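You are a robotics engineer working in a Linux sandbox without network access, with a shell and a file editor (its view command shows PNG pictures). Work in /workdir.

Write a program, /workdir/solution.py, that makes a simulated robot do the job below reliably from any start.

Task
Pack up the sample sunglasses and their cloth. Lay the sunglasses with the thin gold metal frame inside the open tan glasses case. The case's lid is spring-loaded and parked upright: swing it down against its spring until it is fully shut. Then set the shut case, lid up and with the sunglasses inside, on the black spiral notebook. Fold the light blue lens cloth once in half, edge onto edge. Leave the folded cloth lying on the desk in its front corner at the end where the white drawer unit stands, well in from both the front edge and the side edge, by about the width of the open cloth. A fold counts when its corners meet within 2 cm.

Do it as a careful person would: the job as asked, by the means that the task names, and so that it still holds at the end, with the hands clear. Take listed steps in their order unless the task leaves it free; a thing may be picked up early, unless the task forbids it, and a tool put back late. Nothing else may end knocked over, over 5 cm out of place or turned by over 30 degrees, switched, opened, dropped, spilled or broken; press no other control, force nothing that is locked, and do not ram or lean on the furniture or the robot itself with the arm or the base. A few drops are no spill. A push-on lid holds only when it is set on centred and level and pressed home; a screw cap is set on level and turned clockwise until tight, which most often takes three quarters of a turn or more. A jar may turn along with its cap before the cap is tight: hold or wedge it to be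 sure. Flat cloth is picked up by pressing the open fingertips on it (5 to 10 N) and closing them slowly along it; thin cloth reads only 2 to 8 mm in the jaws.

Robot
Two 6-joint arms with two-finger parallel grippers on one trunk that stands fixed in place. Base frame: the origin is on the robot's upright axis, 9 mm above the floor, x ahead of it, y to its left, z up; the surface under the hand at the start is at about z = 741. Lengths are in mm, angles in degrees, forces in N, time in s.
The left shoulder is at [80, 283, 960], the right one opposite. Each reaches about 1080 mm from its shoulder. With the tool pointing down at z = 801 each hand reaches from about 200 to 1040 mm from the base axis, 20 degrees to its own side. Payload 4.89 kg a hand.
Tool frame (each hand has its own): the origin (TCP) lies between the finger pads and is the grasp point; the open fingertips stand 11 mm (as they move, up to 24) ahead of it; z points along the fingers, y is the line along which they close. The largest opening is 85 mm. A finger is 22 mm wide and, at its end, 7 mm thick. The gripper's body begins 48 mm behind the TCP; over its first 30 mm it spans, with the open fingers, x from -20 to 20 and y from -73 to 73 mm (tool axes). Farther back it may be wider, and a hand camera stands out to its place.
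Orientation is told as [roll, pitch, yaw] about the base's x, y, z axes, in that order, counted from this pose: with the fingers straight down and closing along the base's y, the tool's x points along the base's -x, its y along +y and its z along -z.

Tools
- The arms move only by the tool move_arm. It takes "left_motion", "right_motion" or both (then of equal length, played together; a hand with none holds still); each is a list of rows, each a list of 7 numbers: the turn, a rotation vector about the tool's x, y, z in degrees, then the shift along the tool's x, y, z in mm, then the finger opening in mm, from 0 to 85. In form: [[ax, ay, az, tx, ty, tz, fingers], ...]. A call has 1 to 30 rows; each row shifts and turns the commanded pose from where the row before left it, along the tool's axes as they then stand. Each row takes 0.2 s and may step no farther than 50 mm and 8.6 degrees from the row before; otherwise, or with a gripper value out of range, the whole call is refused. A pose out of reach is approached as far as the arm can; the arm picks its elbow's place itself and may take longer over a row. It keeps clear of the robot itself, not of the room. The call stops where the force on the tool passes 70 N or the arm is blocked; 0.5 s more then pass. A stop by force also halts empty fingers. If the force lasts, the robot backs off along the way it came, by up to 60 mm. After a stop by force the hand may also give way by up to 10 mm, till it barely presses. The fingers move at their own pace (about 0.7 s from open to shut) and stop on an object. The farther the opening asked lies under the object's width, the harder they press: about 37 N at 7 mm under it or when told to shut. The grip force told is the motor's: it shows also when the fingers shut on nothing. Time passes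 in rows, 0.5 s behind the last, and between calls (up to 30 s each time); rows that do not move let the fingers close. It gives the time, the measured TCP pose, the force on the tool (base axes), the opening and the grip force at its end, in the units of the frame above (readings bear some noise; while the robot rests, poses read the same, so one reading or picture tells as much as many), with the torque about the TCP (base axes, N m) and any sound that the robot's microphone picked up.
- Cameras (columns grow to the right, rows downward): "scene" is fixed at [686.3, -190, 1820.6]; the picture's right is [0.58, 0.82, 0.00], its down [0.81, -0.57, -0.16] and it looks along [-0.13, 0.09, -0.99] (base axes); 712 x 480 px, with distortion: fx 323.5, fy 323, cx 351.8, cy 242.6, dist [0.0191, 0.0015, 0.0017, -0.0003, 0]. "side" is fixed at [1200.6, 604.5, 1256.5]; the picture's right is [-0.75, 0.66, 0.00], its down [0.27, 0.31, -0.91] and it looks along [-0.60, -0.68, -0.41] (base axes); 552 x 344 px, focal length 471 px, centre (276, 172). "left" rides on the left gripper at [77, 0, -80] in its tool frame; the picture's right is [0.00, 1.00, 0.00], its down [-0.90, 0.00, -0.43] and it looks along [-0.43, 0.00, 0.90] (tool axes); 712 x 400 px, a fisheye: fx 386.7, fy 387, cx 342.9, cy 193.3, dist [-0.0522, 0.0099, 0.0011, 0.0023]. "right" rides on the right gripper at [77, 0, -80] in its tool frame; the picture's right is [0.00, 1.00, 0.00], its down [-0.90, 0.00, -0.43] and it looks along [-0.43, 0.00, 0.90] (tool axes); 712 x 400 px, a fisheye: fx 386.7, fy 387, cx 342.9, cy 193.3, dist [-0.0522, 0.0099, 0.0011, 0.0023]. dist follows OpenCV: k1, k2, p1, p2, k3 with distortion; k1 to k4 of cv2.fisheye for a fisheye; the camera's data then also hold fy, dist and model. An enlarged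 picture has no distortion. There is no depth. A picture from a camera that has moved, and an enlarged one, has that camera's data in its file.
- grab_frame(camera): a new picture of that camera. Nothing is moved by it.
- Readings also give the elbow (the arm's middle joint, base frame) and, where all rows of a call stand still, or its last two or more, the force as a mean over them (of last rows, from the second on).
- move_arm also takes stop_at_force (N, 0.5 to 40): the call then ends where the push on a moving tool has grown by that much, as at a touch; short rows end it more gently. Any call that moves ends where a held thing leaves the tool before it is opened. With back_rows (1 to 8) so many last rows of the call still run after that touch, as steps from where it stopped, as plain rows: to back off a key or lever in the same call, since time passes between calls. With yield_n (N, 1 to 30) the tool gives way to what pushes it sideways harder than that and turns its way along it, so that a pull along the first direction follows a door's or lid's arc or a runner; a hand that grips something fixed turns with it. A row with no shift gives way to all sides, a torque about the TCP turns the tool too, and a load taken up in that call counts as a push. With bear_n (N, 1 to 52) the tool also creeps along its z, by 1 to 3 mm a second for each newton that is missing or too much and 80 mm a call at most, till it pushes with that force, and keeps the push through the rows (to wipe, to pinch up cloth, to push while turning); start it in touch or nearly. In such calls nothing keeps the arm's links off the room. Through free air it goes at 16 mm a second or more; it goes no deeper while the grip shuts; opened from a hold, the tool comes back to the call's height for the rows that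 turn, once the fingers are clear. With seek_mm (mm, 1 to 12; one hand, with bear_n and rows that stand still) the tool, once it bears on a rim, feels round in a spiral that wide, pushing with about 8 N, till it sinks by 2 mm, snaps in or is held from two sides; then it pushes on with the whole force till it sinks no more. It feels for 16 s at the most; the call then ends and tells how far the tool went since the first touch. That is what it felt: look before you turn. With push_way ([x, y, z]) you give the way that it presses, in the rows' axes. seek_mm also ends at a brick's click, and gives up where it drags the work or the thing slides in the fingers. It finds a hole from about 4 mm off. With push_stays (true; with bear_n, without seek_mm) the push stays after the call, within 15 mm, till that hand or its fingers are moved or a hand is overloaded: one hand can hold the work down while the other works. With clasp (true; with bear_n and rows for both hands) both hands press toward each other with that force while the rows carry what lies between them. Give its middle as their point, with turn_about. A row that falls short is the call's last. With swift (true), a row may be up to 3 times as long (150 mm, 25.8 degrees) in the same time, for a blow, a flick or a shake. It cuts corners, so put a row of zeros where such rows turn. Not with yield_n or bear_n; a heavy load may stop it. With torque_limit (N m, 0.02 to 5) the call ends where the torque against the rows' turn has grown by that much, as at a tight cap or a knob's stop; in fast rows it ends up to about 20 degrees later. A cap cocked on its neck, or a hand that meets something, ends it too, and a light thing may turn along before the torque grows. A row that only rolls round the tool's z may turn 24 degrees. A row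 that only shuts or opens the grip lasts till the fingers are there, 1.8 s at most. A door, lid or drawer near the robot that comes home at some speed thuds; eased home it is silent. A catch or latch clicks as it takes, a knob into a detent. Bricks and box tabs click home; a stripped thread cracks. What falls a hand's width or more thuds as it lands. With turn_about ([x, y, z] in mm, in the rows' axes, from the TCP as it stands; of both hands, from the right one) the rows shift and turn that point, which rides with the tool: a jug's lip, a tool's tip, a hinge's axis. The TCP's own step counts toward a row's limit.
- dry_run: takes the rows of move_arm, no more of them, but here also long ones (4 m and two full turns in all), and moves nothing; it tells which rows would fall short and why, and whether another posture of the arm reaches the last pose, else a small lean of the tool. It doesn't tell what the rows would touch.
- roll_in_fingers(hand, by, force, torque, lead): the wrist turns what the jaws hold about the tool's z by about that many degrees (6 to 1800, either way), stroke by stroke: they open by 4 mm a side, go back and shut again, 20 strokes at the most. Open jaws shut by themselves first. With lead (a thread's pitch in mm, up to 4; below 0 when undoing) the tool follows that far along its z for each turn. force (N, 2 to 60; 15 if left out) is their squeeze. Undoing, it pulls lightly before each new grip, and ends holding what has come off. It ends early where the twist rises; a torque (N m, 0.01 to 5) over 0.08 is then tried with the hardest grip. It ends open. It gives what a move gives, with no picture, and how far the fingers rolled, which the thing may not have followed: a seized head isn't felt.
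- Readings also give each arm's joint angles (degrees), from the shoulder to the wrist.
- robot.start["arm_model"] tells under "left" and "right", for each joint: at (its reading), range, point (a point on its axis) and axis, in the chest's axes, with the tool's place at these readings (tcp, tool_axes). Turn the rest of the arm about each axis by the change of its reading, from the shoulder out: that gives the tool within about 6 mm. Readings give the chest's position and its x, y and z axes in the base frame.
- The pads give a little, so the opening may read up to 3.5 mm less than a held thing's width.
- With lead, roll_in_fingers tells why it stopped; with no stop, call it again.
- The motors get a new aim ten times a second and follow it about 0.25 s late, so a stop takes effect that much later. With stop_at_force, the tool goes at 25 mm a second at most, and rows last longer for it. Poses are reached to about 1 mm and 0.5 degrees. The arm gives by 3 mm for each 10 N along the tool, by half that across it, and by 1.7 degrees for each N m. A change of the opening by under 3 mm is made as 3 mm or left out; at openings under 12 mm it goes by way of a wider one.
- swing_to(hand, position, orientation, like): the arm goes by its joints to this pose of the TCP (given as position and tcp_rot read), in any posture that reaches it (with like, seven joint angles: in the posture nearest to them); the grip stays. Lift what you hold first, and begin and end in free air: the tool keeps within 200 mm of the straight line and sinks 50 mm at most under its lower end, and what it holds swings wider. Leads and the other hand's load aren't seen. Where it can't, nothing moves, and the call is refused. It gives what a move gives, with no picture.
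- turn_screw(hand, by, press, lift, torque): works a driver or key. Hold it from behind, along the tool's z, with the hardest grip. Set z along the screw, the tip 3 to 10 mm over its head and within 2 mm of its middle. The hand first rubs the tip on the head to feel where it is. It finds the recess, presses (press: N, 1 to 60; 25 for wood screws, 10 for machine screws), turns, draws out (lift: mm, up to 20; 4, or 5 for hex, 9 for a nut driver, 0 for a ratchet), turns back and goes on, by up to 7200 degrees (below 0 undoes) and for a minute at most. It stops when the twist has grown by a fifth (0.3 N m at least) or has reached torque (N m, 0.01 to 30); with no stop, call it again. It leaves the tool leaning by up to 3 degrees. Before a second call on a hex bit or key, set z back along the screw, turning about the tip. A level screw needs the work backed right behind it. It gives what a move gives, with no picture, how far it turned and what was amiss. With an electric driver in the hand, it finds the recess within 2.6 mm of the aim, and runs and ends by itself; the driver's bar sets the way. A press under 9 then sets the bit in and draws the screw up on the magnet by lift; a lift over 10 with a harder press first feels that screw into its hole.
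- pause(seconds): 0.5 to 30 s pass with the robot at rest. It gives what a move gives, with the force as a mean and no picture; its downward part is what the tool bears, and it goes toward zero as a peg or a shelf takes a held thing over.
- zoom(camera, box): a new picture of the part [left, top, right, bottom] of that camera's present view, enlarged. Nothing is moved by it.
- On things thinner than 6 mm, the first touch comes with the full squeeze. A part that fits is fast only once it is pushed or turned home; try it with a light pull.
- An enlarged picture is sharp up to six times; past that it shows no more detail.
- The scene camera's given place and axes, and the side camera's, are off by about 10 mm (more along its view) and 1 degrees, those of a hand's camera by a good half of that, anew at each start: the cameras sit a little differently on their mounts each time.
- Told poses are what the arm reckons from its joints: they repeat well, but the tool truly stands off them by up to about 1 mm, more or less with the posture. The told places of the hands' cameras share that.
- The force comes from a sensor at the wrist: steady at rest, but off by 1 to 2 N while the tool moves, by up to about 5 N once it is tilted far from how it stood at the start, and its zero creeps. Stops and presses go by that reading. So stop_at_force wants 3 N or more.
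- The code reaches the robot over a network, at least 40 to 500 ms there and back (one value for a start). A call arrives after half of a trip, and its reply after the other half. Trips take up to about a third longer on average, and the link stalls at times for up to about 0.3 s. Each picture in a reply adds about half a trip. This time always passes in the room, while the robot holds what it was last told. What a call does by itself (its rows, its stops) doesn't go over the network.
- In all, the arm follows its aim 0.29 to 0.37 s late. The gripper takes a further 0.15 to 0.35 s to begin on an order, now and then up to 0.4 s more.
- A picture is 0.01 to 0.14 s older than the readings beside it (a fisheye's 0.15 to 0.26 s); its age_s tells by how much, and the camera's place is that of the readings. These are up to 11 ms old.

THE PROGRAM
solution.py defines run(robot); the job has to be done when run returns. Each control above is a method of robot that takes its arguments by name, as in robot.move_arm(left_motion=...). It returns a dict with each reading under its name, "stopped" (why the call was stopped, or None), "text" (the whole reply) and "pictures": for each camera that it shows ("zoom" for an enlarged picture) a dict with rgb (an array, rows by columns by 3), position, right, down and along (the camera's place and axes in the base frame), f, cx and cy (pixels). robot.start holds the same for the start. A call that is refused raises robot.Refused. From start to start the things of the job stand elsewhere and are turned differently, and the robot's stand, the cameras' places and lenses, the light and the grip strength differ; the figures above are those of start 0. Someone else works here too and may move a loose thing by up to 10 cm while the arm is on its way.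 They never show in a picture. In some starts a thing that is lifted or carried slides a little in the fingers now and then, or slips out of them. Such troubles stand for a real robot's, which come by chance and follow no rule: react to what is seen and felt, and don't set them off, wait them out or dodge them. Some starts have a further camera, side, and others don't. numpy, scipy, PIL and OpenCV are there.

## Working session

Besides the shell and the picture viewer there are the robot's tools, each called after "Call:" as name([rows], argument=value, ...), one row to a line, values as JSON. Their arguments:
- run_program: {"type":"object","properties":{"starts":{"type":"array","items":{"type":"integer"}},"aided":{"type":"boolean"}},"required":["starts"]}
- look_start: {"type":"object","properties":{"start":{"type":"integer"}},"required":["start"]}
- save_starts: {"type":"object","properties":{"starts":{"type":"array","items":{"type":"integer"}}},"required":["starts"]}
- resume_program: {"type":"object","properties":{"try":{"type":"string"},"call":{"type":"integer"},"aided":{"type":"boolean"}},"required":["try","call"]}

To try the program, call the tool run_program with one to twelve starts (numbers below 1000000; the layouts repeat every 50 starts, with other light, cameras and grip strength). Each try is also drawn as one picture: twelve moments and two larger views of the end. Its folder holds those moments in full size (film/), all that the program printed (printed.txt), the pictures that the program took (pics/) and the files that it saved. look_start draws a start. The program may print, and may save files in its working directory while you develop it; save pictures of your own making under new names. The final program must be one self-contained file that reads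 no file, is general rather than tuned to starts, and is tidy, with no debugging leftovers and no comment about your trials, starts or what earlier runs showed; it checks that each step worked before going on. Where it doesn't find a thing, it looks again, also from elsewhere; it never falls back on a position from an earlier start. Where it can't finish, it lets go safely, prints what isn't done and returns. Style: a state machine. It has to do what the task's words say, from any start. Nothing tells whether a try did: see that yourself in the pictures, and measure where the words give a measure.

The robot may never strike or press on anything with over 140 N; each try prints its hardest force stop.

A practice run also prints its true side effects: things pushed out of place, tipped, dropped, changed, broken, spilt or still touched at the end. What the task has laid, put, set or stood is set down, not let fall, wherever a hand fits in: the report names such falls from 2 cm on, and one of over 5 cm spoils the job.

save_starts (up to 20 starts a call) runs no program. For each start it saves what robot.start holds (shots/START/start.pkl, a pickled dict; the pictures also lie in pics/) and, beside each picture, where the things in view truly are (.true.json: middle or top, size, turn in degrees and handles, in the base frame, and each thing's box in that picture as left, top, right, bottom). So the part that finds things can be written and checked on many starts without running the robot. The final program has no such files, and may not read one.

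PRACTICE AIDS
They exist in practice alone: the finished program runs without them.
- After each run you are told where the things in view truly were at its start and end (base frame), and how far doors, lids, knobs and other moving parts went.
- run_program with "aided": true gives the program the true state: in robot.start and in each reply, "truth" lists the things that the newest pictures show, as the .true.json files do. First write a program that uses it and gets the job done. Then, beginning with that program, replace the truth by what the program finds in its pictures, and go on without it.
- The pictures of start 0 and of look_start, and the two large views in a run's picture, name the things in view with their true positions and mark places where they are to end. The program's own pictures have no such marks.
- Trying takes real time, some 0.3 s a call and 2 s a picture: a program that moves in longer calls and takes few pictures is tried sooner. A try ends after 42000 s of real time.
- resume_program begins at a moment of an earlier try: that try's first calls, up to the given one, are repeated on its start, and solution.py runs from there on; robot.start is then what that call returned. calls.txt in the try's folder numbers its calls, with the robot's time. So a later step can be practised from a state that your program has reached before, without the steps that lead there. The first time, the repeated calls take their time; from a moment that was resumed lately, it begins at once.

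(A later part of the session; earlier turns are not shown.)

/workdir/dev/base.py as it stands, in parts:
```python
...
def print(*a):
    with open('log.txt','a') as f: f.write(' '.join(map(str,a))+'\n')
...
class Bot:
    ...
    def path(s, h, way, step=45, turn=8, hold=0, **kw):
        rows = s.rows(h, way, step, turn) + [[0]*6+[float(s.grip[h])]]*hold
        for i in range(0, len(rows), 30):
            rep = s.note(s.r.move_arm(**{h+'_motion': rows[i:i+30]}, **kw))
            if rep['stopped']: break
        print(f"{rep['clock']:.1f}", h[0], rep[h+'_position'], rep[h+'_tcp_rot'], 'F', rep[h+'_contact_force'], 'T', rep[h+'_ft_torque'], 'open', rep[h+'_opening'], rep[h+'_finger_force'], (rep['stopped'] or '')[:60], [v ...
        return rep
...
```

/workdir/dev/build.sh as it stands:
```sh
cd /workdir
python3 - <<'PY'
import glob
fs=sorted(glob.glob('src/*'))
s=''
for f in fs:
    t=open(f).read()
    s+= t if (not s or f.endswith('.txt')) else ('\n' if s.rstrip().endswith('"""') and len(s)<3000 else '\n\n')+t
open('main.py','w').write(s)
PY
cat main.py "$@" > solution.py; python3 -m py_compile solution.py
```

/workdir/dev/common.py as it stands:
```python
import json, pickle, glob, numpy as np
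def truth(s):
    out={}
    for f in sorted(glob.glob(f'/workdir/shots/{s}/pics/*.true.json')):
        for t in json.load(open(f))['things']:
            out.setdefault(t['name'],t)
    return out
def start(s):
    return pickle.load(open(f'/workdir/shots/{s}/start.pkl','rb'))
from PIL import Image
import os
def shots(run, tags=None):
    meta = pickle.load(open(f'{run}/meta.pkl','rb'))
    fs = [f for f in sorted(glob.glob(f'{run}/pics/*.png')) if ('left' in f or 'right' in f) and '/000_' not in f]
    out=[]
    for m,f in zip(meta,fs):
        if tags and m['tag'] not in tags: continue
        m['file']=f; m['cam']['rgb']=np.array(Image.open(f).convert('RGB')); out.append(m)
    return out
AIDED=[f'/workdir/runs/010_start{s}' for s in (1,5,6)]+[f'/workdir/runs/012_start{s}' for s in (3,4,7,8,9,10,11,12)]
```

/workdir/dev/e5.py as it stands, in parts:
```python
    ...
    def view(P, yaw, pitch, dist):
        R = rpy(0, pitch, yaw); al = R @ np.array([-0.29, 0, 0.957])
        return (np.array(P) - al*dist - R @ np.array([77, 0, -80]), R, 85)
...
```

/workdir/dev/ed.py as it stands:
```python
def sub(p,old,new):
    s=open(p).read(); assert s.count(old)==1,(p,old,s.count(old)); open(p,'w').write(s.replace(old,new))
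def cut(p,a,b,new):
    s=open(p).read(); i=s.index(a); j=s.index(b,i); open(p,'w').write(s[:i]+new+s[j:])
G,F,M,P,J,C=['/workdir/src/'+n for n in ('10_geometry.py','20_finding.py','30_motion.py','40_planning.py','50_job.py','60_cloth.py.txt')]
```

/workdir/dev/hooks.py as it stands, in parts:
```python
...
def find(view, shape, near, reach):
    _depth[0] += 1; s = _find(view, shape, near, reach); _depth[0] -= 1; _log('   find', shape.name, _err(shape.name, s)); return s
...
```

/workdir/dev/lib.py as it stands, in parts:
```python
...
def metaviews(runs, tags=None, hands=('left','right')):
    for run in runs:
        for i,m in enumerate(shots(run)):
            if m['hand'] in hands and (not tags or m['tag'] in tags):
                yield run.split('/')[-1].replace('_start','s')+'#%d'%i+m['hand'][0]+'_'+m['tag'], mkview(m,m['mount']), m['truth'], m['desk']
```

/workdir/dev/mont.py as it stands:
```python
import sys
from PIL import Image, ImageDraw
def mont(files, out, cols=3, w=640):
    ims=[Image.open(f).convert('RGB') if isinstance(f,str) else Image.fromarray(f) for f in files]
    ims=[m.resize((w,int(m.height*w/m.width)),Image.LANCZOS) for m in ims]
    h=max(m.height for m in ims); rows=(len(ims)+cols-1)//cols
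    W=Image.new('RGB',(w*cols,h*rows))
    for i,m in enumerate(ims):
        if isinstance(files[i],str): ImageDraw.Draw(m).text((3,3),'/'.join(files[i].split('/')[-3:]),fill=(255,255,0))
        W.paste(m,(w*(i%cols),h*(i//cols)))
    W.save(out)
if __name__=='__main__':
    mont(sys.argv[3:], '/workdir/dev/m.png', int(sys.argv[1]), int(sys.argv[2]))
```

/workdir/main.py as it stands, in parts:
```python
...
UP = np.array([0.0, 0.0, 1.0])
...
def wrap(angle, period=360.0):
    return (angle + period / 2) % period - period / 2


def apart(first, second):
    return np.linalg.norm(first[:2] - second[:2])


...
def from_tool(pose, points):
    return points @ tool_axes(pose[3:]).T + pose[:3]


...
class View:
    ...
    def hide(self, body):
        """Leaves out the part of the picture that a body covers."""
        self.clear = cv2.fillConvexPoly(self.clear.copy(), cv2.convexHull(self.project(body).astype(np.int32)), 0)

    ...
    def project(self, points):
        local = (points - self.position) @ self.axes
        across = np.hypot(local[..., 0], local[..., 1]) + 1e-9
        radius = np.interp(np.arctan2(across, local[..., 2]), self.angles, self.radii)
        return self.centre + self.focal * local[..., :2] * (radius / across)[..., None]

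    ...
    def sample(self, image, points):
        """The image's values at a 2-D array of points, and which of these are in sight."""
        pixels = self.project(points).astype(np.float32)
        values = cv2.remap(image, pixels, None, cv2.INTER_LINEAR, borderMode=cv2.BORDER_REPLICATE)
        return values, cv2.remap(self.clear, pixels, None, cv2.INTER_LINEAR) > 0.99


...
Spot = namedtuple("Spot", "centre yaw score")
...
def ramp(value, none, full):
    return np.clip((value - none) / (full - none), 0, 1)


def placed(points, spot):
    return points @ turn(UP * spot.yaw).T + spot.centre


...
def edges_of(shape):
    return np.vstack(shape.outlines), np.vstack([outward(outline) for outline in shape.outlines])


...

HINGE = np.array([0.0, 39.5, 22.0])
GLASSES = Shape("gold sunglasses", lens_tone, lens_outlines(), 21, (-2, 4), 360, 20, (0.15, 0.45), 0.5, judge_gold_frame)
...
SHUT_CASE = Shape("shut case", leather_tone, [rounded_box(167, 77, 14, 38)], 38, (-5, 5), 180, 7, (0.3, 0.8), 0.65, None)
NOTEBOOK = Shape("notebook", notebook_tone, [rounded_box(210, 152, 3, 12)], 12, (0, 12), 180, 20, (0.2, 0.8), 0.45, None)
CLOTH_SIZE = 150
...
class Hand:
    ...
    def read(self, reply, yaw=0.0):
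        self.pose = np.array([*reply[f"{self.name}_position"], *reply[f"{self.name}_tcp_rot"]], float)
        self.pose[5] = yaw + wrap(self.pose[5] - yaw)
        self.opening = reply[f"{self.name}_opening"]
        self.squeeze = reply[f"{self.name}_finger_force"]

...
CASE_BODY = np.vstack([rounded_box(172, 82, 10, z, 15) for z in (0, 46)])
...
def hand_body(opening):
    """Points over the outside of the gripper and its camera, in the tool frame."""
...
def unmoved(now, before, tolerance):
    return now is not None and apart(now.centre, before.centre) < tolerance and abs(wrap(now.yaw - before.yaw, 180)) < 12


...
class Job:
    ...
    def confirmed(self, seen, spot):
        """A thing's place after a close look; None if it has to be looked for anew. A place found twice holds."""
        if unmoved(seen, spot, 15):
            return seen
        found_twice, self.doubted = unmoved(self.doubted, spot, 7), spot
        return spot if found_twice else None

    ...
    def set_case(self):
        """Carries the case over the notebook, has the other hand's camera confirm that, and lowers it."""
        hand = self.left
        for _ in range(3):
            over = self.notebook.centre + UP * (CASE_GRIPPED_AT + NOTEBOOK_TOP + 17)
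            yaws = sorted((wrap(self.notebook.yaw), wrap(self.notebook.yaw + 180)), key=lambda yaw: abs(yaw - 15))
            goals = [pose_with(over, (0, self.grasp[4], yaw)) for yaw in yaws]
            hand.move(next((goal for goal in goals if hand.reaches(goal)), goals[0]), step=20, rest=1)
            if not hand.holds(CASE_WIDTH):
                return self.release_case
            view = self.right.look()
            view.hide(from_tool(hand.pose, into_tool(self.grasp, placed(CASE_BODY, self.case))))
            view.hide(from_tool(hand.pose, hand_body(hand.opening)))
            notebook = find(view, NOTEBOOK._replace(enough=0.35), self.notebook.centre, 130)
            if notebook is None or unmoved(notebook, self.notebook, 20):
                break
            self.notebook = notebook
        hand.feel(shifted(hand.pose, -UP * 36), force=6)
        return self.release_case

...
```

```bash
cd /workdir && cat > dev/t_l.py <<'EOF'
exec(open('/workdir/dev/lib.py').read())
ims=[]
L=list(metaviews(['/workdir/runs/049_start518'],['set_case']))[:2]+list(metaviews(['/workdir/runs/041_start304','/workdir/runs/043_start323'],['set_case']))[:2]
for name,v,T,z in L:
    t=T['notebook']; c=Spot(np.array([*t['centre'][:2],z]),t['yaw']+90,1)
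    im=(v.rgb*(0.6+0.4*v.clear[...,None])).astype(np.uint8).copy()
    for s,col in ((c,(0,255,0)),(c._replace(centre=c.centre+[0,-28,0]),(255,0,0))):
        for q in v.project(placed(NOTEBOOK.outlines[0],s)): cv2.circle(im,tuple(q.astype(int).tolist()),1,col,-1)
    ims.append(im)
cv2.imwrite('dev/m.png',np.vstack([np.hstack(ims[:2]),np.hstack(ims[2:])])[...,::-1])
EOF
python3 dev/t_l.py
```

```text
(no output)
```

View /workdir/dev/m.png

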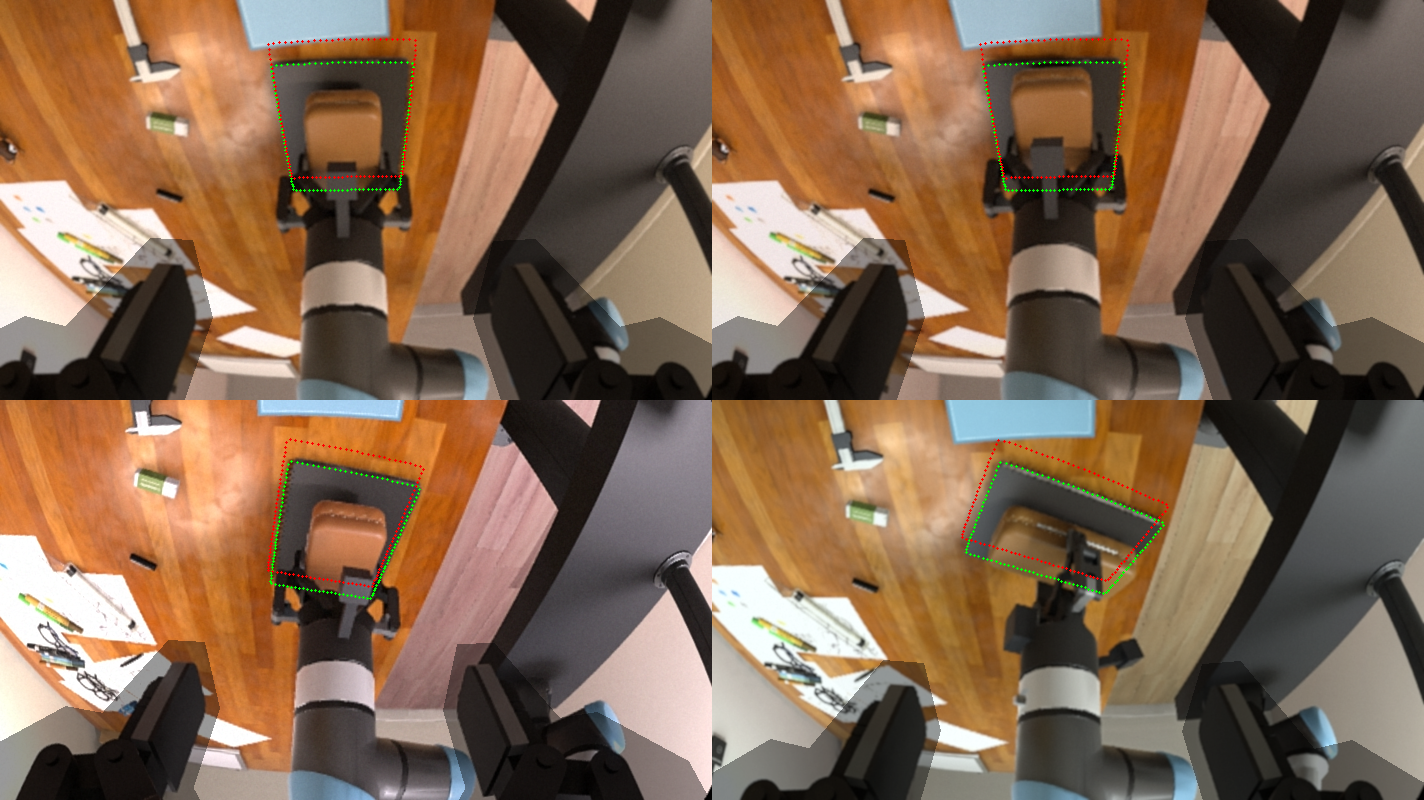

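```bash
cd /workdir && cat > /tmp/e.py <<'EOF'
exec(open('dev/ed.py').read())
sub(F,'''HINGE = np.array(''','''def judge_dark_border(view, tone, spot):
    """Marks a notebook's outline down where the desk shows inside it."""
    points, normals = edges_of(NOTEBOOK)
    border, seen = view.sample(tone, placed(points - 9 * normals, spot)[None])
    return spot._replace(score=spot.score * ramp(np.sum(seen & (border > -0.5)) / max(seen.sum(), 1), 0.5, 0.9))


HINGE = np.array(''')
sub(F,'(0.2, 0.8), 0.45, None)','(0.2, 0.8), 0.45, judge_dark_border)')
sub(J,'''            notebook = find(view, NOTEBOOK._replace(enough=0.35), self.notebook.centre, 130)
            if notebook is None or unmoved(notebook, self.notebook, 20):
                break
            self.notebook = notebook
''','''            seen = find(view, NOTEBOOK._replace(enough=0.35), self.notebook.centre, 130)
            if seen is None or self.confirmed(seen, self.notebook):
                break
            self.notebook = seen
''')
EOF
python3 /tmp/e.py; bash dev/build.sh dev/hooks.py
cat > dev/t_m.py <<'EOF'
exec(open('/workdir/dev/lib.py').read())
import os
from multiprocessing import Pool
cv2.setNumThreads(1)
def one(run):
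    out=[]
    for name,v,T,z in metaviews([run],['set_case','check_shut_case']):
        t=T.get('notebook'); k=T.get('tan glasses case')
        if not t: continue
        c=Spot(np.array([*t['centre'][:2],z]),t['yaw']+90,1); ks=Spot(np.array([*k['centre'][:2],k['centre'][2]-11]),k['yaw'],1)
        px=v.project(c.centre)
        if not (200<px[0]<500 and 80<px[1]<260): continue
        v.hide(placed(CASE_BODY,ks))
        if 'set_case' in name: v.hide(from_tool(np.array([*(ks.centre+UP*24.5),0,0,wrap(ks.yaw-15,180)+15]),hand_body(77)))
        row=[name]
        for sh in (NOTEBOOK._replace(judge=None),NOTEBOOK):
            s=find(v,sh._replace(enough=0.1),c.centre,130); row+=[round(s.score,2),round(apart(s.centre,c.centre),1)] if s else [0,0]
        out.append(row)
    return out
runs=sorted(r for r in glob.glob('/workdir/runs/0[1-4]*') if os.path.exists(r+'/meta.pkl'))
R=sum(Pool(8).map(one,runs),[])
for tag in ('set_case','check_shut'):
    Q=[r for r in R if tag in r[0]]; A=np.array([r[1:] for r in Q]); print(tag,len(Q),np.percentile(A,[0,5,50,95,100],axis=0).T)
    for r in Q:
        if r[3]<r[1]-0.05 or r[4]>9 or r[3]<0.45: print(*r)
EOF
python3 dev/t_m.py
```

```text
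set_case 62 [[ 0.45  0.48  0.71  0.78  0.83]
 [ 1.3   1.82  7.55 28.4  38.7 ]
 [ 0.45  0.46  0.7   0.76  0.83]
 [ 1.3   1.8   6.85 10.19 12.5 ]]
020s16#32r_set_case 0.73 12.5 0.73 12.5
020s17#26r_set_case 0.75 9.8 0.75 9.8
020s21#18r_set_case 0.63 9.8 0.63 9.8
024s38#17r_set_case 0.76 10.2 0.76 10.2
040s202#30r_set_case 0.65 9.8 0.65 9.8
040s209#29r_set_case 0.63 10.3 0.63 10.3
040s209#30r_set_case 0.71 10.2 0.71 10.2
043s310#30r_set_case 0.51 38.7 0.45 1.8
043s316#38r_set_case 0.71 10.0 0.71 10.0
049s518#19r_set_case 0.66 28.3 0.48 6.8
049s518#31r_set_case 0.64 28.4 0.45 5.9
049s518#37r_set_case 0.64 28.4 0.48 5.6
049s518#43r_set_case 0.65 28.4 0.5 6.2
049s518#49r_set_case 0.64 28.3 0.49 6.0
049s518#55r_set_case 0.65 28.3 0.49 6.2
check_shut 354 [[ 0.53  0.61  0.89  0.98  1.  ]
 [ 0.1   0.6   1.8   3.83 48.4 ]
 [ 0.53  0.61  0.89  0.98  1.  ]
 [ 0.1   0.6   1.8   3.83 48.4 ]]
042s310#55l_check_shut_case 0.56 48.4 0.56 48.4
```

```bash
cd /workdir && ls runs/039_start100; cat dev/rep.py
```

```text
calls.txt
film
film.png
log.txt
meta.pkl
pics
printed.txt
solution.py
import sys,glob,re
for r in sorted(glob.glob('/workdir/runs/%s_*'%sys.argv[1]),key=lambda r:int(r.split('start')[-1])):
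    L=open(r+'/log.txt').read().splitlines()
    st=[l.split()[1] for l in L if l.startswith('STATE')]
    nom='survey check_open_case take_glasses lay_glasses free_left_hand check_open_case shut_lid press_lid_home check_shut_case take_case set_case release_case check_shut_case find_corner check_cloth pinch_cloth fold_cloth release_cloth check_cloth check_corners check_shut_case'.split()
    g=[l[l.index('TRUE'):] for l in L if 'TRUE gaps' in l]
    print(r.split('/')[-1],L[-1][:60].split('{')[0],'nominal' if st==nom else ' '.join(st), g[-1] if g else '', 'SLIP'*sum('held thing' in l for l in L))
```

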